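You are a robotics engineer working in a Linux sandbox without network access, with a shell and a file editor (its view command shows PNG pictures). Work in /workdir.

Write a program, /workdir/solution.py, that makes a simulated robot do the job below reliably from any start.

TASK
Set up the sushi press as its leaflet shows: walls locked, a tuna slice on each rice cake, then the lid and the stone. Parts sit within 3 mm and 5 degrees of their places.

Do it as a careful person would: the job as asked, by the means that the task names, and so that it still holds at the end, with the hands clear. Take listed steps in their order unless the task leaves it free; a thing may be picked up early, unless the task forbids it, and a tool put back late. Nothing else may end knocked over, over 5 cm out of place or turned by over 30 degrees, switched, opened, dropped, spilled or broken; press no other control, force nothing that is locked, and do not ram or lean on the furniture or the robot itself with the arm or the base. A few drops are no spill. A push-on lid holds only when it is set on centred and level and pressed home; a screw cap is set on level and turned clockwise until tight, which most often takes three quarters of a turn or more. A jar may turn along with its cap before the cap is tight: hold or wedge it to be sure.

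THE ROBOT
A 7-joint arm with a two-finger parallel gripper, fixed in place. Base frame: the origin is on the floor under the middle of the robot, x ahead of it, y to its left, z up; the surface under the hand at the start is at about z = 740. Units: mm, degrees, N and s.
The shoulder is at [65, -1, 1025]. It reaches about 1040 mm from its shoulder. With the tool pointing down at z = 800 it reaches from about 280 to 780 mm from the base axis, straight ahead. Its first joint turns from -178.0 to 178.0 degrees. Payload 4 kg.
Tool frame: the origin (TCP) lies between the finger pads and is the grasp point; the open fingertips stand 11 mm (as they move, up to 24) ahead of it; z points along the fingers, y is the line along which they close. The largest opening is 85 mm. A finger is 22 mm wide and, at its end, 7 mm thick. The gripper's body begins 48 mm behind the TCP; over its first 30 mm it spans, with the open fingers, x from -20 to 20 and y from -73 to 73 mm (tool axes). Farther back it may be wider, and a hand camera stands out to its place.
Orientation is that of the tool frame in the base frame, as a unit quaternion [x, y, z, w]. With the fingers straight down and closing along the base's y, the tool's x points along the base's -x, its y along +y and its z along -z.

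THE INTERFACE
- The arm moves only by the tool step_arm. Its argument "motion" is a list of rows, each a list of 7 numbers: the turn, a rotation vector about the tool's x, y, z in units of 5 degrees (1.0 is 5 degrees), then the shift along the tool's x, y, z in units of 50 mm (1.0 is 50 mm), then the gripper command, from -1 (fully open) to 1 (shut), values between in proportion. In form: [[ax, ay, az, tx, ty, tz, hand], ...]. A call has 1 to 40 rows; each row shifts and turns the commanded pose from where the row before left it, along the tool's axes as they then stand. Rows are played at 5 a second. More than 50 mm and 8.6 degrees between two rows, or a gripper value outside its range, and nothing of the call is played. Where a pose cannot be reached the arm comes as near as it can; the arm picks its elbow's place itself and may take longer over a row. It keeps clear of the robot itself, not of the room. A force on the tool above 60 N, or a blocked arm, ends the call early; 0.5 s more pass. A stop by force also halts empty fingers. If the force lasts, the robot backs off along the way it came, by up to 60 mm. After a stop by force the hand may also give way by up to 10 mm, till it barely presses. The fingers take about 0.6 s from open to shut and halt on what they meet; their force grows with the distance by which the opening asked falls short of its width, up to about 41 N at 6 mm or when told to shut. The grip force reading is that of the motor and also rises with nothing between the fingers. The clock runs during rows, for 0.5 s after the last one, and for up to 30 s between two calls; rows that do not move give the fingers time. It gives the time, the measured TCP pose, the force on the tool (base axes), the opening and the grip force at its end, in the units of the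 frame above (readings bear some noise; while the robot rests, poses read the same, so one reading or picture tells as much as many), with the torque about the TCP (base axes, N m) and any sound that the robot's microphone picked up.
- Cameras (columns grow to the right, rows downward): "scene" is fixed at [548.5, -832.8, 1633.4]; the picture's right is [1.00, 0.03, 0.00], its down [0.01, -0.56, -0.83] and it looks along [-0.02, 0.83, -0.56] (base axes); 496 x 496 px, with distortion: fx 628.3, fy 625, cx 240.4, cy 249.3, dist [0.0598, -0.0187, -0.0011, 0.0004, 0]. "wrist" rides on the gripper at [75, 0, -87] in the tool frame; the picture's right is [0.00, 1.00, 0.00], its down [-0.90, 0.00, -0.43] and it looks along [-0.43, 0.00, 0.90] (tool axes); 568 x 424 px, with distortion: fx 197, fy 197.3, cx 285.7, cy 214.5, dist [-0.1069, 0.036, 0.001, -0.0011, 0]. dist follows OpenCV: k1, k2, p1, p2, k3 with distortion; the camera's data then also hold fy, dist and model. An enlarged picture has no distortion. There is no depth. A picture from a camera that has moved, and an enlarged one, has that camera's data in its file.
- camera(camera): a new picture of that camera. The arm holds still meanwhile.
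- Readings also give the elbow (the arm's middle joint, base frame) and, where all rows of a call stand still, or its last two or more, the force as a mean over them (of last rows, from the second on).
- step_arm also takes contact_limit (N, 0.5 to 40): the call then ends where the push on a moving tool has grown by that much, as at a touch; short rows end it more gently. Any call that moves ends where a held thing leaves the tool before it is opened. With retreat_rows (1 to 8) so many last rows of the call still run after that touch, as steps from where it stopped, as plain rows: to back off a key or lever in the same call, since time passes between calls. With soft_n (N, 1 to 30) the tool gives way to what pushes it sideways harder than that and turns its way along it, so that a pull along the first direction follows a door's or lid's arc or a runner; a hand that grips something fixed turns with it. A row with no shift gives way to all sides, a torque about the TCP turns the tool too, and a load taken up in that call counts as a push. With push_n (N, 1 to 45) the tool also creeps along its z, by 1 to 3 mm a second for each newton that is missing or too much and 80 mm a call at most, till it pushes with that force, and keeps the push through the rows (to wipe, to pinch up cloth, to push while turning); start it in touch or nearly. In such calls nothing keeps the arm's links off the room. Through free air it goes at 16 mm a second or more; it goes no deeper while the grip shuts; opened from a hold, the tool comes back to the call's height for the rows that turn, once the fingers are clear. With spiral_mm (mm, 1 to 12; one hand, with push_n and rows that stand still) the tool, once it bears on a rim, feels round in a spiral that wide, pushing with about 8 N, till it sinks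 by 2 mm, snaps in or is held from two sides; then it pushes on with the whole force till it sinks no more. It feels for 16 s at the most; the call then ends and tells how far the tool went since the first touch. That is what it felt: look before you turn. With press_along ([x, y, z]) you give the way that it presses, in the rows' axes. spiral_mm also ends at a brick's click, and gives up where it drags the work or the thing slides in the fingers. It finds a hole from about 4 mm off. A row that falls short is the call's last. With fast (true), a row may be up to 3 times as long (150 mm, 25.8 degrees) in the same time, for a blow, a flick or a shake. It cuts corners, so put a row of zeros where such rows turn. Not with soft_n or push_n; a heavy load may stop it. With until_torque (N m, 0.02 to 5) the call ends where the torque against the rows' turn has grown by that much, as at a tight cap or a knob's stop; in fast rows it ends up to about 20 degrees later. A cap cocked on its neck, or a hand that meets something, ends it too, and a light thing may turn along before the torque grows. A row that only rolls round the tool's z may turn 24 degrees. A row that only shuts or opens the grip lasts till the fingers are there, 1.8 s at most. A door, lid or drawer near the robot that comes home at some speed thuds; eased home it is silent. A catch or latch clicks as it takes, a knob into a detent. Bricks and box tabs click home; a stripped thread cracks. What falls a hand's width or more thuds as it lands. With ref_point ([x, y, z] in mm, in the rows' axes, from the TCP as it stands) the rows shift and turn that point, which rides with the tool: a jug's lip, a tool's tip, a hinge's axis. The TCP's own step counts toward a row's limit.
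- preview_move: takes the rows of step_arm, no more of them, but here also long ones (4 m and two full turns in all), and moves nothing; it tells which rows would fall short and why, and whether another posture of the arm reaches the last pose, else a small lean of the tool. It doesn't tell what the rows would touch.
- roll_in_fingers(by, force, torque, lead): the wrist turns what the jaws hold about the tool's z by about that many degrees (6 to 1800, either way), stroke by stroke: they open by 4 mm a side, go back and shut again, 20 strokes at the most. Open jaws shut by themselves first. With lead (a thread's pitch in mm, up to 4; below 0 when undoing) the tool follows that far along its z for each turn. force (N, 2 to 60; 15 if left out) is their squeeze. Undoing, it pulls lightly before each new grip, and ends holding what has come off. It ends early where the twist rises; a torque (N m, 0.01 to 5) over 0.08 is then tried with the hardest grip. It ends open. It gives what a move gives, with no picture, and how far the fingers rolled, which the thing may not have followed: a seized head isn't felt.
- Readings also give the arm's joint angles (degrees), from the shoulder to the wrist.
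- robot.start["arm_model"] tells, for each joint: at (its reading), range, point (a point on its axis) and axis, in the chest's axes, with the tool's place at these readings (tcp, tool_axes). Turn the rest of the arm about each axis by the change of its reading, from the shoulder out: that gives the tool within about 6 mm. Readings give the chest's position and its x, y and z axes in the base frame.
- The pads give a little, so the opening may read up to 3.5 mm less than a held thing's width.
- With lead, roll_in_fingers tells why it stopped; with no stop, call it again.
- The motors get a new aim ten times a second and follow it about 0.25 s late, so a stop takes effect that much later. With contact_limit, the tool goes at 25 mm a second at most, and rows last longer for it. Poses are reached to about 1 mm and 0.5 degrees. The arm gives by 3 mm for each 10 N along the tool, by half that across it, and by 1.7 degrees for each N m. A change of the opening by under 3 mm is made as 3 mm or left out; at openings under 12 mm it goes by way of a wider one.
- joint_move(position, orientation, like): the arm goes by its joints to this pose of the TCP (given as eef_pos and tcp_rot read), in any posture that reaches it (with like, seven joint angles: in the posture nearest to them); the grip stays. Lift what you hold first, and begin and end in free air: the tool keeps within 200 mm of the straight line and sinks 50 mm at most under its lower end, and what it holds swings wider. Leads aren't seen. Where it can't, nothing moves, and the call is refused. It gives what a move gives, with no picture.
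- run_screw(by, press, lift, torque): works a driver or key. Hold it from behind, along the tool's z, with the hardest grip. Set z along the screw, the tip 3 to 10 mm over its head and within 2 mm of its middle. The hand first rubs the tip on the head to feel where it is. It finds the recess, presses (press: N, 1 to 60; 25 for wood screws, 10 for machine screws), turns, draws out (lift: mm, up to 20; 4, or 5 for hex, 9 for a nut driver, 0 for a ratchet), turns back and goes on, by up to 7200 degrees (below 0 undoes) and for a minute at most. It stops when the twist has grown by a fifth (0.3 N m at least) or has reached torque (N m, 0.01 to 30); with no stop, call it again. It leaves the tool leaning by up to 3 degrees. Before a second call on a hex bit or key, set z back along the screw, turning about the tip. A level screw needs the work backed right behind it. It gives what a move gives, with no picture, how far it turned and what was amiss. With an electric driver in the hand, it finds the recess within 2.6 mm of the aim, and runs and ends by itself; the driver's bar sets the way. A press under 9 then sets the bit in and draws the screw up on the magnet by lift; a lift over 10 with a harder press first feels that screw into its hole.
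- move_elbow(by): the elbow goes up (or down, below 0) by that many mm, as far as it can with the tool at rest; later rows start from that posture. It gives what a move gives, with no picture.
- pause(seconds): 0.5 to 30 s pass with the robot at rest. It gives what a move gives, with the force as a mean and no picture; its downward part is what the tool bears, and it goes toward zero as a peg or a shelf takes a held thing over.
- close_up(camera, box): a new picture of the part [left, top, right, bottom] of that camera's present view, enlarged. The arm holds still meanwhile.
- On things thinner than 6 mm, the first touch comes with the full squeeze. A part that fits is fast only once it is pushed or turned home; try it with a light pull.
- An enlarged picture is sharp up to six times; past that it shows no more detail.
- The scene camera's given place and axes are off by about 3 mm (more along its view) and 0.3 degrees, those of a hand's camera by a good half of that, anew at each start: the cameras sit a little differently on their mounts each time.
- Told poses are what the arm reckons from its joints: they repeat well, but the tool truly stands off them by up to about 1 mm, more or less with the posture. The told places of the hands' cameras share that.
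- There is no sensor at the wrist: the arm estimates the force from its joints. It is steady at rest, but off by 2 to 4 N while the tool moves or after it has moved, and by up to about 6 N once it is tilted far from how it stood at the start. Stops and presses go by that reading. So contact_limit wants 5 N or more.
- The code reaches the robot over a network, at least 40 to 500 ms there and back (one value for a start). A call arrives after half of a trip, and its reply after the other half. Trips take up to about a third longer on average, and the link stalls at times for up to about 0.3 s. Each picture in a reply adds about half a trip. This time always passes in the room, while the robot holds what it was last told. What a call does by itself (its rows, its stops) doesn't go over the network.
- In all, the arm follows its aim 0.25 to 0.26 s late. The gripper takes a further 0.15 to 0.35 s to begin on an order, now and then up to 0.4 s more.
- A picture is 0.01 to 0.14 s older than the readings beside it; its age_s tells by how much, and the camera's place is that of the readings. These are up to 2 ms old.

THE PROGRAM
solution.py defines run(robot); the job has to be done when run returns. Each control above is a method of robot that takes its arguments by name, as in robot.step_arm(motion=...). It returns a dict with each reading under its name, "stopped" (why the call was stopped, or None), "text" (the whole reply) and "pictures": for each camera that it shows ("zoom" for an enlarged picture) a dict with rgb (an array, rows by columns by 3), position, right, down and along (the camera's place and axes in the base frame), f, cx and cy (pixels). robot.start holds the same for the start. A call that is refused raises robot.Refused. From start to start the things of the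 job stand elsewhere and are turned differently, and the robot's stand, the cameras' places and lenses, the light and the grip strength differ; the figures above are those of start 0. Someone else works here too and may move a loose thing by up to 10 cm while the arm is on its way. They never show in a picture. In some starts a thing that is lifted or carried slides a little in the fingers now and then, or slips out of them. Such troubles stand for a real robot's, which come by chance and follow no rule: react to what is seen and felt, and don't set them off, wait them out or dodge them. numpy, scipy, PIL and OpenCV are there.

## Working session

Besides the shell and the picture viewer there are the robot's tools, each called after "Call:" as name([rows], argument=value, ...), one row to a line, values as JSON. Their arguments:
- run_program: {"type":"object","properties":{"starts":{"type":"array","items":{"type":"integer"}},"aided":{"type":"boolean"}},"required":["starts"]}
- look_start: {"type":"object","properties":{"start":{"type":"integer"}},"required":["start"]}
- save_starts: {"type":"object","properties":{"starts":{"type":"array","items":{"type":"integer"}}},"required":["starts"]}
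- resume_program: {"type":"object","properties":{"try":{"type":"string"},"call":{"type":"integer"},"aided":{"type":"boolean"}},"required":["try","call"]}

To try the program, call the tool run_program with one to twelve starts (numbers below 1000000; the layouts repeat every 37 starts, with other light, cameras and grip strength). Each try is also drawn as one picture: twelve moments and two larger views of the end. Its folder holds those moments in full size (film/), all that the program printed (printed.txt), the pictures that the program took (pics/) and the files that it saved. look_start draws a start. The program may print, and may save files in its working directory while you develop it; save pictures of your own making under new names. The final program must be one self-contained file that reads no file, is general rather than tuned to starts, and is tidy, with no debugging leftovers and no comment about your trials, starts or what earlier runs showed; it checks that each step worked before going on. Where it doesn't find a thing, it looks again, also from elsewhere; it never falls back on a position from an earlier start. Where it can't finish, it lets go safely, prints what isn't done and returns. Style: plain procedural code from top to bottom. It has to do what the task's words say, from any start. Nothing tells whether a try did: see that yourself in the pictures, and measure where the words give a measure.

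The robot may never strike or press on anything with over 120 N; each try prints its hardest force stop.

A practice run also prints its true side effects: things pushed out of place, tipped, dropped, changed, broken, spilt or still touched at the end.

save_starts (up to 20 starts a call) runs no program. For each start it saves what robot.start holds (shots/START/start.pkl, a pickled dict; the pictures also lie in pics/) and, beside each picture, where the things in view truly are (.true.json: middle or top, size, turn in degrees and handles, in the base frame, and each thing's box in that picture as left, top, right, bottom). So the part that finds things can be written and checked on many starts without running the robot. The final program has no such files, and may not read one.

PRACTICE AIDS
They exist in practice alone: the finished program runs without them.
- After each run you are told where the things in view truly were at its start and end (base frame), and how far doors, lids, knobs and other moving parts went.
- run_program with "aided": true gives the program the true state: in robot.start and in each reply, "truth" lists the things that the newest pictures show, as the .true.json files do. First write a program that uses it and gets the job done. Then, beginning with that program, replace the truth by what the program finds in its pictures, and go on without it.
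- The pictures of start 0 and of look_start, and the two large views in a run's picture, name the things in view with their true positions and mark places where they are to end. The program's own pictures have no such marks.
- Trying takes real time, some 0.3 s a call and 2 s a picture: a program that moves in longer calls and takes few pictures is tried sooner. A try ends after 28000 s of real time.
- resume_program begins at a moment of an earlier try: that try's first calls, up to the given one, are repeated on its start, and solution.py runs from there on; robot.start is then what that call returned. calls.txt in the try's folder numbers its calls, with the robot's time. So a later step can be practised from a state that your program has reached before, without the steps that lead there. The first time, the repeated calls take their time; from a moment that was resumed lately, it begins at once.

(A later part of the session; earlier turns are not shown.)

Call:
run_program(starts=[36,3,1], aided=true)

```text
start 36: the program ran to its end; ended at 1004 s after 722 calls; force stops 0; side effects: none; picture: runs/033_start36/film.png
truly, at the start (base frame, mm): press base middle [455.0, 309.0, 752.0], turned -118.0 degrees; long press wall middle [322.0, 526.0, 772.0], turned -47.0 degrees; short press wall middle [215.0, 508.0, 772.0], turned -47.0 degrees; long press wall middle [289.0, 496.0, 772.0], turned -47.0 degrees; short press wall middle [298.0, 421.0, 772.0], turned -47.0 degrees; rice cake middle [547.0, 99.0, 754.0], turned -50.0 degrees; tuna slice middle [599.0, 38.0, 749.0], turned -50.0 degrees; rice cake middle [602.0, 146.0, 754.0], turned -50.0 degrees; tuna slice middle [653.0, 85.0, 749.0], turned -50.0 degrees; rice cake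 middle [657.0, 193.0, 754.0], turned -50.0 degrees; tuna slice middle [708.0, 132.0, 749.0], turned -50.0 degrees; press lid middle [164.0, 408.0, 765.0], turned -89.0 degrees; press stone middle [257.0, 348.0, 770.0], turned 43.0 degrees; sushi plate middle [628.0, 116.0, 744.0], turned -50.0 degrees; draining board middle [249.0, 458.0, 747.0], turned -47.0 degrees
truly, at the end (base frame, mm): press base middle [456.0, 309.0, 752.0], turned -118.0 degrees; long press wall middle [484.0, 294.0, 780.0], turned -118.0 degrees; short press wall middle [418.0, 237.0, 780.0], turned 152.0 degrees; long press wall middle [428.0, 324.0, 780.0], turned -118.0 degrees; short press wall middle [494.0, 381.0, 780.0], turned 152.0 degrees; rice cake middle [438.0, 277.0, 786.0], turned -28.0 degrees; tuna slice middle [599.0, 39.0, 749.0], turned -50.0 degrees; rice cake middle [457.0, 308.0, 774.0], turned -118.0 degrees; tuna slice middle [653.0, 85.0, 749.0], turned -50.0 degrees; rice cake middle [480.0, 353.0, 774.0], turned -29.0 degrees; tuna slice middle [708.0, 132.0, 749.0], turned -50.0 degrees; press lid middle [164.0, 408.0, 765.0], turned -89.0 degrees; press stone middle [257.0, 348.0, 770.0], turned 43.0 degrees; draining board middle [249.0, 458.0, 747.0], turned -47.0 degrees; sushi plate middle [628.0, 116.0, 744.0], turned -50.0 degrees
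[286] Trying again: the held thing left the tool
[332] Trying again: there is no way to take the rice cake
[377] Trying again: the held thing left the tool
[426] Trying again: the fingers met something beside the rice cake
[467] Trying again: the fingers met something beside the rice cake
[507] Trying again: the fingers met something beside the rice cake
[545] Trying again: the fingers met something beside the rice cake
[582] Trying again: the fingers met something beside the rice cake
[618] Trying again: the fingers met something beside the rice cake
[654] Trying again: the fingers met something beside the rice cake
[693] Trying again: the fingers met something beside the rice cake
[734] Trying again: the fingers met something beside the rice cake
[771] Trying again: the fingers met something beside the rice cake
[809] Trying again: the fingers met something beside the rice cake
[853] Trying again: the fingers met something beside the rice cake
[892] Trying again: the fingers met something beside the rice cake
[929] Trying again: the fingers met something beside the rice cake
[967] Trying again: the fingers met something beside the rice cake
[1003] Trying again: the fingers met something beside the rice cake
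[1003] Stopped: harness limit
[1003] Not done: rice cake, tuna slice, tuna slice, tuna slice, lid, stone

start 3: the program ran to its end; ended at 1175 s after 852 calls; force stops 0; side effects: none; picture: runs/033_start3/film.png
truly, at the start (base frame, mm): press base middle [551.0, -196.0, 752.0], turned -166.0 degrees; long press wall middle [568.0, 23.0, 772.0], turned -90.0 degrees; short press wall middle [348.0, 82.0, 772.0], turned -94.0 degrees; long press wall middle [601.0, 112.0, 764.0], turned -90.0 degrees; short press wall middle [478.0, -37.0, 772.0], turned -90.0 degrees; rice cake middle [405.0, -450.0, 754.0], turned -80.0 degrees; tuna slice middle [419.0, -529.0, 749.0], turned -80.0 degrees; rice cake middle [476.0, -437.0, 754.0], turned -80.0 degrees; tuna slice middle [490.0, -516.0, 749.0], turned -80.0 degrees; rice cake middle [546.0, -424.0, 754.0], turned -80.0 degrees; tuna slice middle [561.0, -503.0, 749.0], turned -80.0 degrees; press lid middle [411.0, 150.0, 764.0], turned -93.0 degrees; press stone middle [329.0, -59.0, 768.0], turned -72.0 degrees; draining board middle [468.0, 23.0, 747.0], turned -90.0 degrees; sushi plate middle [483.0, -477.0, 744.0], turned -80.0 degrees; box leaflet middle [842.0, -60.0, 873.0], turned -90.0 degrees
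truly, at the end (base frame, mm): press base middle [551.0, -197.0, 752.0], turned -166.0 degrees; long press wall middle [543.0, -166.0, 780.0], turned -166.0 degrees; short press wall middle [472.0, -217.0, 780.0], turned 105.0 degrees; long press wall middle [559.0, -228.0, 780.0], turned -166.0 degrees; short press wall middle [630.0, -177.0, 780.0], turned -75.0 degrees; press lid middle [550.0, -198.0, 812.0], turned -166.0 degrees; press stone middle [550.0, -197.0, 833.0], turned 14.0 degrees; draining board middle [468.0, 23.0, 747.0], turned -90.0 degrees; sushi plate middle [483.0, -476.0, 744.0], turned -80.0 degrees
[353] Trying again: the held thing left the tool
[407] Trying again: there is no way to take the rice cake
[444] Trying again: there is no way to take the rice cake
[512] Trying again: the held thing left the tool
[564] Trying again: there is no way to take the rice cake
[603] Trying again: there is no way to take the rice cake
[668] Trying again: the held thing left the tool
[738] Trying again: the tuna slice isn't where it was
[810] Trying again: the tuna slice doesn't sit right
[846] Trying again: the fingers met something beside the tuna slice
[882] Trying again: the fingers met something beside the tuna slice
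[930] Trying again: there is no way to take the tuna slice
[969] Trying again: there is no way to take the tuna slice
[1031] Trying again: the held thing left the tool
[1069] Trying again: there is no way to take the tuna slice

start 1: the program ran to its end; ended at 891 s after 788 calls; force stops 0; side effects: none; picture: runs/033_start1/film.png
truly, at the start (base frame, mm): press base middle [476.0, 390.0, 752.0], turned -48.0 degrees; long press wall middle [294.0, 577.0, 772.0], turned -47.0 degrees; short press wall middle [188.0, 559.0, 772.0], turned -47.0 degrees; long press wall middle [261.0, 546.0, 772.0], turned -47.0 degrees; short press wall middle [269.0, 472.0, 772.0], turned -47.0 degrees; rice cake middle [494.0, 118.0, 754.0], turned -66.0 degrees; tuna slice middle [527.0, 46.0, 749.0], turned -66.0 degrees; rice cake middle [560.0, 148.0, 754.0], turned -66.0 degrees; tuna slice middle [593.0, 75.0, 749.0], turned -66.0 degrees; rice cake middle [625.0, 178.0, 754.0], turned -66.0 degrees; tuna slice middle [658.0, 105.0, 749.0], turned -66.0 degrees; press lid middle [61.0, 507.0, 765.0], turned 125.0 degrees; press stone middle [254.0, 390.0, 770.0], turned -14.0 degrees; draining board middle [221.0, 509.0, 747.0], turned -47.0 degrees; grinder nut middle [13.0, 734.0, 893.0], turned -45.0 degrees; grinder head middle [13.0, 734.0, 865.0], turned -45.0 degrees
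truly, at the end (base frame, mm): press base middle [476.0, 391.0, 752.0], turned -48.0 degrees; long press wall middle [501.0, 412.0, 780.0], turned -48.0 degrees; short press wall middle [532.0, 330.0, 780.0], turned -138.0 degrees; long press wall middle [453.0, 369.0, 780.0], turned -48.0 degrees; short press wall middle [422.0, 451.0, 780.0], turned -138.0 degrees; rice cake middle [511.0, 352.0, 774.0], turned -48.0 degrees; tuna slice middle [527.0, 46.0, 749.0], turned -66.0 degrees; rice cake middle [445.0, 429.0, 774.0], turned -48.0 degrees; tuna slice middle [593.0, 75.0, 749.0], turned -66.0 degrees; rice cake middle [477.0, 392.0, 774.0], turned 42.0 degrees; tuna slice middle [658.0, 105.0, 749.0], turned -66.0 degrees; press lid middle [61.0, 507.0, 765.0], turned 125.0 degrees; press stone middle [254.0, 390.0, 770.0], turned -14.0 degrees; sushi plate middle [576.0, 112.0, 744.0], turned -66.0 degrees; draining board middle [221.0, 509.0, 747.0], turned -47.0 degrees
[284] Trying again: the held thing left the tool
[333] Trying again: there is no way to take the rice cake
[397] Trying again: the rice cake doesn't sit right
[433] Trying again: there is no way to take the rice cake
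[478] Trying again: there is no way to take the rice cake
[505] Trying again: there is no way to take the rice cake
[533] Trying again: there is no way to take the rice cake
[561] Trying again: there is no way to take the rice cake
[589] Trying again: there is no way to take the rice cake
[617] Trying again: there is no way to take the rice cake
[649] Trying again: there is no way to take the rice cake
[680] Trying again: there is no way to take the rice cake
[709] Trying again: there is no way to take the rice cake
[738] Trying again: there is no way to take the rice cake
[768] Trying again: there is no way to take the rice cake
[798] Trying again: there is no way to take the rice cake
[828] Trying again: there is no way to take the rice cake
[858] Trying again: there is no way to take the rice cake
[889] Trying again: there is no way to take the rice cake
[889] Stopped: harness limit
[889] Not done: rice cake, tuna slice, tuna slice, tuna slice, lid, stone
```

```bash
cd /workdir && cat src/g_work.py
```

```text
# ---------------------------------------------------------------- looking

STEPS = [(kind, pose(place, turn(EZ, yaw))) for kind, yaw, places in [
    ("long wall", 0, [(0, 32, 28), (0, -32, 28)]),
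    ("short wall", 90, [(81, 0, 28), (-81, 0, 28)]),
    ("rice cake", 0, [(0, 0, 22), (50.5, 0, 22), (-50.5, 0, 22)]),
    ("tuna slice", 0, [(0, 0, 37.5), (50.3, 0, 37.5), (-50.3, 0, 37.5)]),
    ("lid", 0, [(0, 0, 60)]),
    ("stone", 0, [(0, 0, 81.5)])] for place in places]  # the leaflet's steps, in the base's frame


def look_from(centre, side, out, height, twist=0, points=None):
    """A picture from above a spot beside the centre and farther out than it."""
    bearing, distance = to_polar(pose(centre))[:2]
    travel(from_polar([bearing + np.degrees(side / max(distance, 350)),
                       np.clip(distance + out, 280, 690), height, 0, 0, twist]))
    return snap(points)


def loose_parts():
    return [part for part in WORK["parts"] if "step" not in part and part["kind"] != "base"
            and part is not WORK["held"]]


def on_table(base):
    """A copy of the base, set level and at the height that it must have."""
    place = levelled(base["pose"])
    return dict(base, pose=shifted(place, (TABLE + 12 - place[2, 3]) * EZ))


def places_for(step):
    kind, place = STEPS[step]
    return [WORK["base"]["pose"] @ place @ pose(axes=turn(EZ, yaw))
            for yaw in range(0, 360, 90 if kind in FOOD else 180)]


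def in_place(part, step, slack=1.0):
    """Whether a part, as measured, is where this step wants it."""
    goals = places_for(step)
    x, y, z = (part["pose"] - goals[0])[:3, 3]
    return (part["kind"] == STEPS[step][0] and max(np.hypot(x, y), abs(z)) < 2.5 * slack
            and min(np.linalg.norm(turn_between(part["pose"], goal)) for goal in goals) < 4.5 * slack)


def open_steps():
    return sorted(set(range(len(STEPS))) - {part.get("step") for part in WORK["parts"]})


def missing():
    wanted = ["base"] + [kind for kind, _ in STEPS]
    for part in WORK["parts"]:
        wanted.remove(part["kind"])
    return wanted


def check_placed(views):
    """Takes for loose again what was put in place, is uncovered, and now shows elsewhere."""
    for part in [part for part in WORK["parts"] if "step" in part]:
        faces, others, trial = SHAPES[part["kind"]]["faces"], all_but(part), dict(part)
        top = apply(part["pose"], faces[faces[:, 1, 2] > 0.5, 0] + 0.4 * EZ)
        if np.mean([in_sight(view, part, others, top) for view in views]) > 0.4:
            fit(trial, views, others, (4, 3, 2, 1.2, 1), [2, 2, 5, 5, 5, 2])
            rating = support(trial, views, others)
            if rating < 0.4 or (rating > 0.75 and not in_place(trial, part["step"], 1.15)):
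                print("The", part["kind"], "has left its place")
                part["doubted"] = part.pop("step")


def believable(part):
    """Whether a find is plain, among the others, or on once bare table, and so no mere drawing."""
    points = cloud(part)
    return (part["support"] > 0.86 or not MOUNT.any() or beyond_fence(part["pose"][:2, 3]) < 20
            or (points[:, 2].min() < TABLE + 6 and bare_share(points) > 0.5))


def take_stock(views, grid, feet, fallen=False):
    """Forgets the loose parts that aren't where they were, and searches for all that are missing."""
    likely = [(part["kind"], part["pose"]) for part in WORK["parts"] if "doubted" in part]
    WORK["parts"] = [part for part in WORK["parts"] if "doubted" not in part]
    for part in loose_parts():
        if sum(in_picture(view, project(view, part["pose"][:3, 3])[0], 40) for view in views) >= 2:
            trial, others = dict(part), all_but(part)
            fit(trial, views, others, (3, 2, 1.5), [3] * 6)
            if support(trial, views, others) < SEEN:
                WORK["parts"] = others
    if WORK["base"]:
        likely += [(STEPS[step][0], places_for(step)[0]) for step in open_steps()[:1]]
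        likely += [(kind, WORK["base"]["pose"] @ pose((x, 0, foot + SHAPES[kind]["half"][2])))
                   for kind in FOOD for foot in (12, 32) for x in range(-50, 51, 10)]
    if missing():
        found = search(views, grid, missing(), WORK["parts"], feet, likely, fallen)
        WORK["parts"] += filter(believable, found)
    if WORK["parts"]:
        hull = ConvexHull(np.vstack([WORK["extent"]] + [cloud(part)[:, :2] for part in WORK["parts"]]))
        WORK.update(extent=hull.points[hull.vertices], fence=hull.equations)


def note_bare(grid, least):
    """Adds what shows the table's colour so plainly to the map of the bare table."""
    table = np.pad(cv2.GaussianBlur(grid["table"][0], (0, 0), 0.8), 1)
    WORK["bare"] |= sample(table, (WORK["spots"] - grid["corner"][:2]) / CELL + 1) > least
    WORK["covered"] = WORK["spots"][::2, ::2][~WORK["bare"][::2, ::2]]


def survey(centre, twist=0, span=370):
    """Looks over the table to both sides of a spot, finds parts, and maps where it is bare."""
    sides, distance = np.linspace(-span, span, 6), to_polar(pose(centre))[1]
    views = [look_from(centre, side * distance / max(distance, 500), reach - distance, TABLE + 260,
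                       twist) for reach, way in ((400, -1), (610, 1)) for side in sides[::way]]
    learn_tint(views)
    grid = gather(views, centre, span + 170, TABLE + 72)
    take_stock(views, grid, (TABLE + 1, TABLE + 7))
    cells = np.indices(grid["table"][0].shape)[::-1].transpose(1, 2, 0)
    WORK.update(spots=grid["corner"][:2] + CELL * cells, bare=False)
    note_bare(grid, 0.45)
    return views


def look_near(centre):
    """Looks anew at all around a spot."""
    top = max(cloud(part)[:, 2].max() for part in WORK["parts"])
    views = [look_from(centre, side, out, max(TABLE + 230, top + 50))
             for side, out in ((-100, -110), (100, -110), (100, 20), (-100, 20))]
    grid = gather(views, centre, 240, TABLE + 120)
    note_bare(grid, 0.7)
    base = WORK["base"]
    if np.linalg.norm(base["pose"][:3, 3] - centre) < 200 and not measure_press(views):
        for found in search(views, grid, ["base"], [], [TABLE]):
            move_press(found["pose"] @ pose(axes=turn(EZ, 180 * (
                found["pose"][:3, 0] @ base["pose"][:3, 0] < 0))))
    feet = TABLE + np.array([1, 7, 16, 24, 34, 44, 54, 64])
    take_stock(views, grid, feet, True)
    check_placed(views)
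    if any("doubted" in part for part in WORK["parts"]):
        take_stock(views, grid, feet, True)


def look_again(centre):
    """Looks round a spot and then, while a part is missing, at the press and all over the table."""
    look_near(centre)
    if missing():
        look_near(WORK["base"]["pose"][:3, 3])
    for twist, span in ((0, 370), (50, 480)):
        if missing():
            survey(WORK["base"]["pose"][:3, 3], twist, span)


def move_press(place):
    """Notes a new pose of the base, which takes along what has been put on it."""
    for part in WORK["parts"]:
        if "step" in part:
            part["pose"] = place @ inverse(WORK["base"]["pose"]) @ part["pose"]
    WORK["base"]["pose"] = place


def measure_press(views):
    """Fits the base to new views. Gives whether it is still about where it was."""
    base, others = on_table(WORK["base"]), all_but(WORK["base"])
    fit(base, views, others, (5, 3, 1.5, 1, 0.8), [0.1, 0.1, 3, 5, 5, 0.5])
    if support(base, views, others) < SEEN:
        return False
    move_press(base["pose"])
    return True


def find_things():
    """Surveys the table where the first pictures hint at the base. Gives the survey's views."""
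    robot = ARM["robot"]
    pictures = robot.start["pictures"]
    for swing in (25, -50, -25, 0):
        hints = []
        for view in (make_view(pictures["scene"]),
                     make_view(pictures["wrist"], tool_pose(), ARM["readings"]["gripper_width"])):
            learn_tint([view])
            hints += search([view], gather([view], SHOULDER + 300 * EX, 750, TABLE + 28),
                            ["base"], [], [TABLE])
        if hints:
            centre = max(hints, key=lambda hint: hint["support"] * hint["score"])["pose"][:3, 3]
            views = survey(centre)
            for base in [part for part in WORK["parts"] if part["kind"] == "base"]:
                WORK["base"] = base
                if np.linalg.norm(base["pose"][:3, 3] - centre) > 100 or missing():
                    views += survey(base["pose"][:3, 3], 30)
                return views
        travel(from_polar([to_polar(tool_pose())[0] + swing, 450, TABLE + 330, 0, 0, 0]))
        pictures = {name: robot.camera(camera=name)["pictures"][name] for name in ("scene", "wrist")}
    raise GiveUp("the base isn't to be seen")


def calibrate(earlier):
    """Finds how the hand's camera sits by looking at the base from all round."""
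    base = WORK["base"]
    for _ in range(3):
        views = [look_from(base["pose"][:3, 3], 0, 0, TABLE + height, twist, cloud(base))
                 for height, twist in [(260, 0), (260, 110), (140, 110), (140, 0), (140, -110),
                                       (260, -110)]]
        trial, others = on_table(base), all_but(base)
        fit(trial, views, others, np.geomspace(20, 0.9, 15), [0.2, 0.2, 5, 9, 9, 0.1], True)
        if sorted(support(trial, [view], others) for view in views)[1] > SEEN:
            for part in others:
                part["pose"] = shifted(part["pose"], (trial["pose"] - base["pose"])[:3, 3])
                fit(part, earlier, WORK["parts"])
            base["pose"] = trial["pose"]
            return
        MOUNT[:] = 0
        look_near(base["pose"][:3, 3])
    raise GiveUp("the base can't be measured")


def look_across(part, across, points):
    """Pictures of these points from above a part, a little to either side along a direction."""
    centre = part["pose"][:3, 3]
    out, side = (turn(EZ, -heading(centre - SHOULDER)) @ unit(across * [1, 1, 0]))[:2] * 85
    if side * wrapped(heading(tool_pose()[:3, 3] - SHOULDER) - heading(centre - SHOULDER)) < 0:
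        out, side = -out, -side
    height = max(TABLE + 190, cloud(part)[:, 2].max() + 70)
    return [look_from(centre, way * side, way * out - 45, height, 0, points) for way in (1, -1)]


def inspect(part):
    """Measures a part from two sides. Gives whether it is there."""
    views = look_across(part, part["pose"][:3, 1 if abs(part["pose"][2, 1]) < 0.7 else 2], cloud(part))
    others, trials = all_but(part), []
    for flip, roll in itertools.product((0, 180) if "wood" in SHAPES[part["kind"]]["colour"] else (0,),
                                        (None, 0, -6, 6)):
        place = part["pose"] @ pose(axes=turn(EX, flip + (roll or 0)))
        trial = {"kind": part["kind"], "pose": levelled(place) if roll is None else place}
        turns = 0.1 + 9 * abs(trial["pose"][2, :3]) if roll is None else [15] * 3
        fit(trial, views, others, (4, 3, 2, 1.2, 1), [*turns, 15, 15, 15])
        likely = 0.03 * trial["pose"][2, 2] + (roll is None) * (0.1 if part["kind"] in FOOD else 0.03)
        trials.append((support(trial, views, others) + likely, trial["pose"]))
    part["pose"] = max(trials, key=lambda trial: trial[0])[1]
    return support(part, views, others) > SEEN


# ---------------------------------------------------------------- handling

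SINKS = {"long wall": 8, "short wall": 48, "rice cake": 40, "tuna slice": 20, "lid": 9,
         "stone": 18}  # how deep each part goes in between others
# How far the fingers go into soft food, stage by stage: a few newtons, too little for a dent.
SQUEEZE = {"rice cake": (-1.6, 2.6), "tuna slice": (1.45,)}
PRESS = 2.8  # the same for fingertips that are set on it


def close_on(kind, width, more):
    """Grips a part: wood and stone firmly, food lightly, by so much more than at the first try."""
    if kind not in FOOD:
        if abs(set_opening(0) + 1 - width) > 3.2:
            raise Setback("the fingers didn't close on the " + kind)
        return
    for _ in range(4):
        for depth in SQUEEZE[kind]:
            set_opening(width - depth - more)
        forces = [ARM["readings"]["finger_force"]]
        for _ in range(3):
            ARM["readings"] = ARM["robot"].pause(seconds=0.5)
            forces.append(ARM["readings"]["finger_force"])
        if np.mean(forces[1:]) < 0.6:
            more += 0.7
        elif max(forces) < 7 and -2.8 < ARM["readings"]["gripper_width"] - ARM["opening"] < 1.15:
            return
        set_opening(width + 8)
    raise Setback("the fingers didn't close on the " + kind)


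def pick(part, move, more):
    """Takes hold of a part, after a last look from just above it."""
    ARM["opening"] = move["opening"]
    travel(part["pose"] @ move["grip"] @ BACK)
    view = snap(cloud(part))
    level = abs(part["pose"][2, :3])
    fit(part, [view], WORK["parts"], (3, 2, 1.2, 1), [*(0.3 + 3 * level), *(4 - 3.5 * level)])
    if support(part, [view], WORK["parts"]) < SEEN:
        raise Setback("the " + part["kind"] + " isn't where it was")
    tool = part["pose"] @ move["grip"]
    settle(tool @ BACK, 0.7)
    if feel_to(tool, 6) > 2.5:
        follow(straight(tool_pose(), tool @ BACK, 15))
        raise Setback("the fingers met something beside the " + part["kind"])
    close_on(part["kind"], move["width"], more)
    missed = inverse(tool) @ tool_pose()
    part["grip"], part["from"] = move["grip"] @ pose(missed[:3, 3] * [1, 0, 1]), part["pose"]
    WORK["held"] = part


def measure_grip(view):
    """Fits the held part to a view, as it may have slid. Gives whether it is borne out."""
    part, others, trials = WORK["held"], all_but(WORK["held"]), []
    closing = abs(part["grip"][:3, 1])
    squash = closing * (1 - view["width"] / 2 / (closing @ SHAPES[part["kind"]]["half"]))
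    turns = [3.5] * 3 if part["kind"] in FOOD else 0.5 + 3 * closing
    for swing in (0, -8, 8, -18, 18):
        for slide in (0, 4, 8, 12):
            slid = pose(slide * EZ, turn(EY, swing)) @ inverse(part["grip"])
            trial = {"kind": part["kind"], "pose": view["tool"] @ slid,
                     "squash": squash * (part["kind"] in FOOD)}
            fit(trial, [view], others, (4, 2.5, 1.5, 1, 0.8), [*turns, *(3 - 2.5 * closing)])
            trials.append((support(trial, [view], others) - 0.1 * bool(swing) - 0.004 * slide,
                           trial["pose"]))
        score, place = max(trials, key=lambda trial: trial[0])
        if score > 0.8:
            break
    if score > SEEN:
        part.update(pose=place, grip=inverse(place) @ view["tool"])
    return score > SEEN


def still_held():
    """Looks whether the held part is in the fingers."""
    part = WORK["held"]
    part["pose"] = tool_pose() @ inverse(part["grip"])
    return ARM["readings"]["gripper_width"] > 5 and measure_grip(snap(cloud(part)))


def let_go(opening):
    set_opening(opening)
    WORK["held"] = None
    follow(straight(tool_pose(), tool_pose() @ pose(-50 * EZ), 13))


def put(move):
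    """Takes the held part to the move's goal, aiming by a picture from just above it."""
    part, base = WORK["held"], WORK["base"]
    kind, in_press, local = part["kind"], move["in_press"], inverse(base["pose"]) @ move["goal"]
    entry = max(0, SINKS[kind] - move["lift"]) if in_press else 0
    rise, last = (entry + 15) * EZ, np.inf
    for _ in range(4):
        goal = base["pose"] @ local if in_press else move["goal"]
        above = shifted(goal, rise) @ part["grip"]
        if np.linalg.norm(above[:2, 3] - tool_pose()[:2, 3]) > 8:
            travel(above)
        settle(above, 1.5)
        part["pose"] = tool_pose() @ inverse(part["grip"])
        view = snap(np.vstack([cloud(part), cloud(base)]) if in_press else cloud(part))
        if not measure_grip(view):
            raise Setback("the " + kind + " doesn't show in the fingers")
        if in_press and not measure_press([view]):
            look_near(base["pose"][:3, 3])
            continue
        goal = base["pose"] @ local if in_press else move["goal"]
        tool = goal @ part["grip"]
        change = inverse(above) @ shifted(tool, rise)
        if np.linalg.norm(change[:3, 3]) > 4 or np.linalg.norm(turn_between(above, tool)) > 2.5:
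            continue
        gently = kind in FOOD or (in_press and "wall" not in kind)
        # Food for an end of the press enters nearer to the middle and then goes up to the wall.
        inward = -0.05 * local[0, 3] * base["pose"][:3, 0] * (in_press and kind in FOOD)
        settle(shifted(tool, inward + (entry + (4 if gently else 8)) * EZ))
        depth = -1.6 if gently else 14
        short = feel_to(shifted(tool, inward - depth * EZ), 6 if gently else 7) - max(depth, 0)
        if in_press and not gently and 2 < short < 14:  # a wall on the edge of its seat
            outward = base["pose"][:3, 0] * local[0, 3] / 81
            feel_to(shifted(tool_pose(), outward), 6)
            short = feel_to(shifted(tool, outward - depth * EZ), 20) - depth
        # A wall's height in the fingers is hard to see: two like touches are taken for the floor.
        if short < 2 + gently or (short < 14 and not gently and (abs(short - last) < 2 or not in_press)):
            if in_press and kind in FOOD:
                settle(shifted(tool, (tool_pose()[2, 3] - tool[2, 3]) * EZ), 0.5)
            part["pose"] = shifted(goal, -move["lift"] * EZ)
            let_go(move["release"])
            return
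        last = short
    raise Setback("the " + kind + " doesn't go into its place")


def carry(move):
    """Lifts the held part and puts it down. A light grip may feel empty: then the camera decides."""
    for tries_left in (3, 2, 1, 0):
        try:
            follow(straight(tool_pose(), shifted(tool_pose(), 16 * EZ), 8))
            return put(move)
        except Slip:
            if not (tries_left and still_held()):
                raise


def set_aside(lost=False):
    """Lays the held part on the bare table as it hangs; only opens if it has been lost."""
    part = WORK["held"]
    if still_held() or (ARM["readings"]["gripper_width"] > 5 and not lost):
        places = next(spare_places(part, all_round([levelled(part["pose"])[:3, :3]])), [part["from"]])
        tool = min((place @ part["grip"] for place in places),
                   key=lambda tool: (posture_cost(tool), abs(to_polar(tool)[5])))
        travel(shifted(tool, 25 * EZ))
        feel_to(shifted(tool, (1 if part["kind"] in FOOD else -5) * EZ), 6)
        part["pose"] = tool_pose() @ inverse(part["grip"])
    let_go(ARM["readings"]["gripper_width"] + 14)


def nudge(part):
    """Works food along the press to the nearest free place with the fingertips, and pats it down.

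    Food that lies about flat is drawn by its top; other food is shoved from behind.
    """
    frame, half = WORK["base"]["pose"], SHAPES[part["kind"]]["half"]
    local, points = inverse(frame) @ part["pose"], apply(inverse(frame), cloud(part))
    x, _, z = min((STEPS[step][1][:3, 3] for step in open_steps() if STEPS[step][0] == part["kind"]),
                  key=lambda place: abs(place[0] - local[0, 3]))
    way, flat = np.sign(x - 0.9 * local[0, 3]), abs(local[2, 2]) > 0.9
    ARM["opening"] = 14.0 * flat
    axes = min((turn(EZ, yaw) @ DOWN for yaw in (90, -90)),
               key=lambda axes: posture_cost(frame @ pose((x, 0, 50), axes)))
    if flat:
        top = local[2, 3] + half[2] - PRESS + 12 * abs(local[2, :2]).sum()
        stroke = [pose((*local[:2, 3], top), turn(EZ, wrapped(4 * heading(local[:, 0])) / 4) @ axes),
                  pose((x + way, 0, top), axes)]
    else:
        stroke = [pose((along, 0, points[:, 2].min() + 3), axes)
                  for along in (way * ((way * points[:, 0]).min() - 17), x - way * (half[0] + 8))]
    pat = [pose((x, 0, z + half[2]), axes)]
    others = np.vstack([cloud(other) for other in all_but(part)])
    for tips in (stroke, pat)[:2 if local[2, 3] > z + 3 else 1]:
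        tools = [shifted(frame @ tip, fingertip(ARM["opening"]) * EZ) for tip in tips]
        lift = max(needed_lift(tool, ARM["opening"], ARM["opening"], others) for tool in tools)
        travel(shifted(tools[0], (lift + 45) * EZ))
        settle(shifted(tools[0], (lift + (5 if flat and tips is stroke else 30)) * EZ))
        for tool in tools:
            feel_to(shifted(tool, lift * EZ), 6)
        follow(straight(tool_pose(), shifted(tool_pose(), 45 * EZ), 12))


def way_out(part):
    """The best shift that takes a lying part clear of all others, past none and not off the table."""
    centre, half = part["pose"][:3, 3], SHAPES[part["kind"]]["half"]
    known = KDTree(np.vstack([cloud(other)[:, :2] for other in WORK["parts"]]))
    boards = WORK["covered"][known.query(WORK["covered"], distance_upper_bound=7)[0] > 7]
    points = np.vstack([cloud(other) for other in all_but(part)]
                       + [np.c_[boards, np.full(len(boards), TABLE + BOARD - 1)]])
    points = points[(points[:, 2] > cloud(part)[:, 2].min() + 2.5)
                    & (np.linalg.norm(points - centre, axis=1) < 260)]
    points = points[(abs(apply(inverse(part["pose"]), points)) - half).max(1) > 0.5]
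    wide = cv2.erode(WORK["bare"].astype(np.uint8), np.ones((25, 25)), borderValue=0)
    rims = ConvexHull(WORK["spots"][wide > 0]).equations
    options, lengths = [], np.arange(0, 125, 5)
    for yaw in np.arange(0, 360, 15) + heading(part["pose"][:, 0]):
        shifts = lengths[:, None] * turn(EZ, yaw)[:, 0]
        gaps = np.array([(abs(apply(inverse(part["pose"]), points - shift)) - half).max(1)
                         .min(initial=99) for shift in shifts])
        outside = ((centre + shifts)[:, :2] @ rims[:, :2].T + rims[:, 2]).max(1).clip(0)
        free = (np.minimum.accumulate(gaps) > min(gaps[0], 1) - 1.5) & (outside <= outside[0])
        options += zip((np.minimum(gaps, 22) - gaps[0] - lengths / 30)[free], shifts[free])
    gain, shift = max(options, key=lambda option: option[0])
    return shift if gain > 2 else None


def drag(part):
    """Sets the fingertips on a fallen wall and draws it clear. Gives whether there was a way."""
    on_base = is_astray(part) and cloud(part)[:, 2].min() > TABLE + 10
    if "wall" not in part["kind"] or abs(part["pose"][2, 1]) < 0.5 or on_base or WORK["drags"] > 2:
        return False
    faces, shift = SHAPES[part["kind"]]["faces"], way_out(part)
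    top = apply(part["pose"], faces[faces[:, 1] @ part["pose"][2, :3] > 0.49, 0]).mean(0)
    tools = [pose(top + fingertip(26) * EZ, turn(EZ, heading(part["pose"][:, 0]) + yaw) @ DOWN)
             for yaw in (90, -90, 0, 180)]
    others = np.vstack([cloud(other) for other in all_but(part)])
    costs = [posture_cost(tool) + 2 * (k > 1) + needed_lift(tool, 26, 26, others) ** 2
             for k, tool in enumerate(tools)]
    if shift is None or min(costs) > 25:
        return False
    tool, ARM["opening"] = tools[np.argmin(costs)], 26.0
    travel(tool @ BACK)
    settle(shifted(tool, 12 * EZ), 1)
    feel_to(shifted(tool, -8 * EZ), 6)
    play(straight(tool_pose(), shifted(tool_pose(), shift), 4), push_n=10)
    follow(straight(tool_pose(), shifted(tool_pose(), 45 * EZ), 12))
    part["pose"] = shifted(part["pose"], shift)
    WORK["drags"] += 1
    return True


def sits_right(part, step):
    """Looks from above and from two sides whether a part has come to its place in the press."""
    base, others, trials = WORK["base"], all_but(part), []
    points = np.vstack([cloud(base), cloud(part)])
    views = [snap(points)] + look_across(part, base["pose"][:3, int(step < 2)], points)
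    if not measure_press(views):
        return False
    for rise in (0, 5, 10):
        trial = dict(part, pose=shifted(part["pose"], rise * EZ))
        fit(trial, views, others, (3, 2, 1.2, 1), [3, 3, 4, 4, 4, 3])
        trials.append((support(trial, views, others) - 0.003 * rise, trial["pose"]))
    score, part["pose"] = max(trials, key=lambda trial: trial[0])
    return score > SEEN and in_place(part, step)


def is_astray(part):
    """Whether a loose part lies on the press or in it."""
    return (abs(apply(inverse(WORK["base"]["pose"]), cloud(part))[:, :2]) < [104, 52]).all(1).any()


def astray():
    return list(filter(is_astray, loose_parts()))


def next_part(step):
    """The topmost part that is astray on the press, or else the handiest one for this step."""
    kind, goal = STEPS[step][0], places_for(step)[0][:3, 3]
    if all(part["kind"] != kind for part in loose_parts()):
        look_again(goal)
    loose = [part for part in loose_parts() if part["kind"] == kind]
    if not loose:
        raise GiveUp("no loose " + kind + " is to be seen")
    if astray():
        return max(astray(), key=lambda part: part["pose"][2, 3])
    return min(loose, key=lambda part: np.linalg.norm(part["pose"][:3, 3] - goal)
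               - 15 * part["pose"][2, 3] * (kind in FOOD)
               - 200 * max(part["pose"][2, 2], 2 * abs(part["pose"][2, 0])))


def neighbours(part):
    """The parts that may keep a finger from this one: food last, else the nearest first.

    Only a wall is worth taking a long wall out of the press again, and only while that is free.
    """
    free = [0, 1] if "wall" in part["kind"] and {2, 3} <= set(open_steps()) else []
    gaps = [(other["kind"] in FOOD, KDTree(cloud(part)).query(cloud(other))[0].min(), other)
            for other in loose_parts() + [wall for wall in WORK["parts"] if wall.get("step") in free]
            if other is not part]
    return [other for _, gap, other in sorted(gaps, key=lambda entry: entry[:2]) if gap < 24]


def choose_move(part, step):
    """A part and its move: this part or, if it is hemmed in, a neighbour that makes room for it."""
    tight = []
    for other in [part] + neighbours(part):
        if other is part or inspect(other):
            due = other["kind"] == STEPS[step][0] and "step" not in other and len(astray()) < 2
            move = plan(other, places_for(step) if due else [])
            if move and move["lack"] < (2 if WORK["mishaps"] else 3):
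                return other, move
            if other is part and drag(part):
                raise Setback("the " + part["kind"] + " had to be drawn clear")
            tight += [(other, move)] * bool(move)
    if tight:
        return tight[0]
    if part["kind"] in FOOD and is_astray(part):
        nudge(part)
    raise Setback("there is no way to take the " + part["kind"])


def do_step():
    """Brings the next part to its place in the press, by as many moves and tries as that takes."""
    part, trouble, more = None, None, 0
    WORK.update(mishaps=[], drags=0)
    for _ in range(20):
        try:
            if WORK["held"]:
                set_aside(lost=isinstance(trouble, Slip))
                more = min(more + 0.4, 1.2)
            if trouble and part:
                part["doubted"] = True
                look_again(part["pose"][:3, 3])
            step, part, trouble = open_steps()[0], None, None
            part = next_part(step)
            if not inspect(part):
                raise Setback("the " + part["kind"] + " isn't where it was")
            for other in open_steps():
                if in_place(part, other):
                    part["step"] = other
                    return
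            part, move = choose_move(part, step)
            part.pop("step", None)
            pick(part, move, more)
            carry(move)
            if move["in_press"]:
                if not sits_right(part, step):
                    raise Setback("the " + part["kind"] + " doesn't sit right")
                part["step"] = step
                return
        except Setback as reason:
            print("Trying again:", reason)
            trouble = reason
            if not isinstance(reason, Slip):
                WORK["mishaps"].append(tool_pose())
    raise GiveUp("the " + STEPS[open_steps()[0]][0] + " can't be brought to its place")


def run(robot):
    ARM.update(robot=robot, readings=robot.start, opening=85.0)
    try:
        calibrate(find_things())
        for _ in range(2 * len(STEPS)):
            if open_steps():
                do_step()
    except (GiveUp, Setback, robot.Refused) as reason:
        print("Stopped:", reason)
    if open_steps():
        print("Not done:", ", ".join(STEPS[step][0] for step in open_steps()))
    if WORK["held"]:
        set_aside()
    here = to_polar(tool_pose())
    travel(from_polar([here[0], 420, TABLE + 260, 0, 0, 0]))
```

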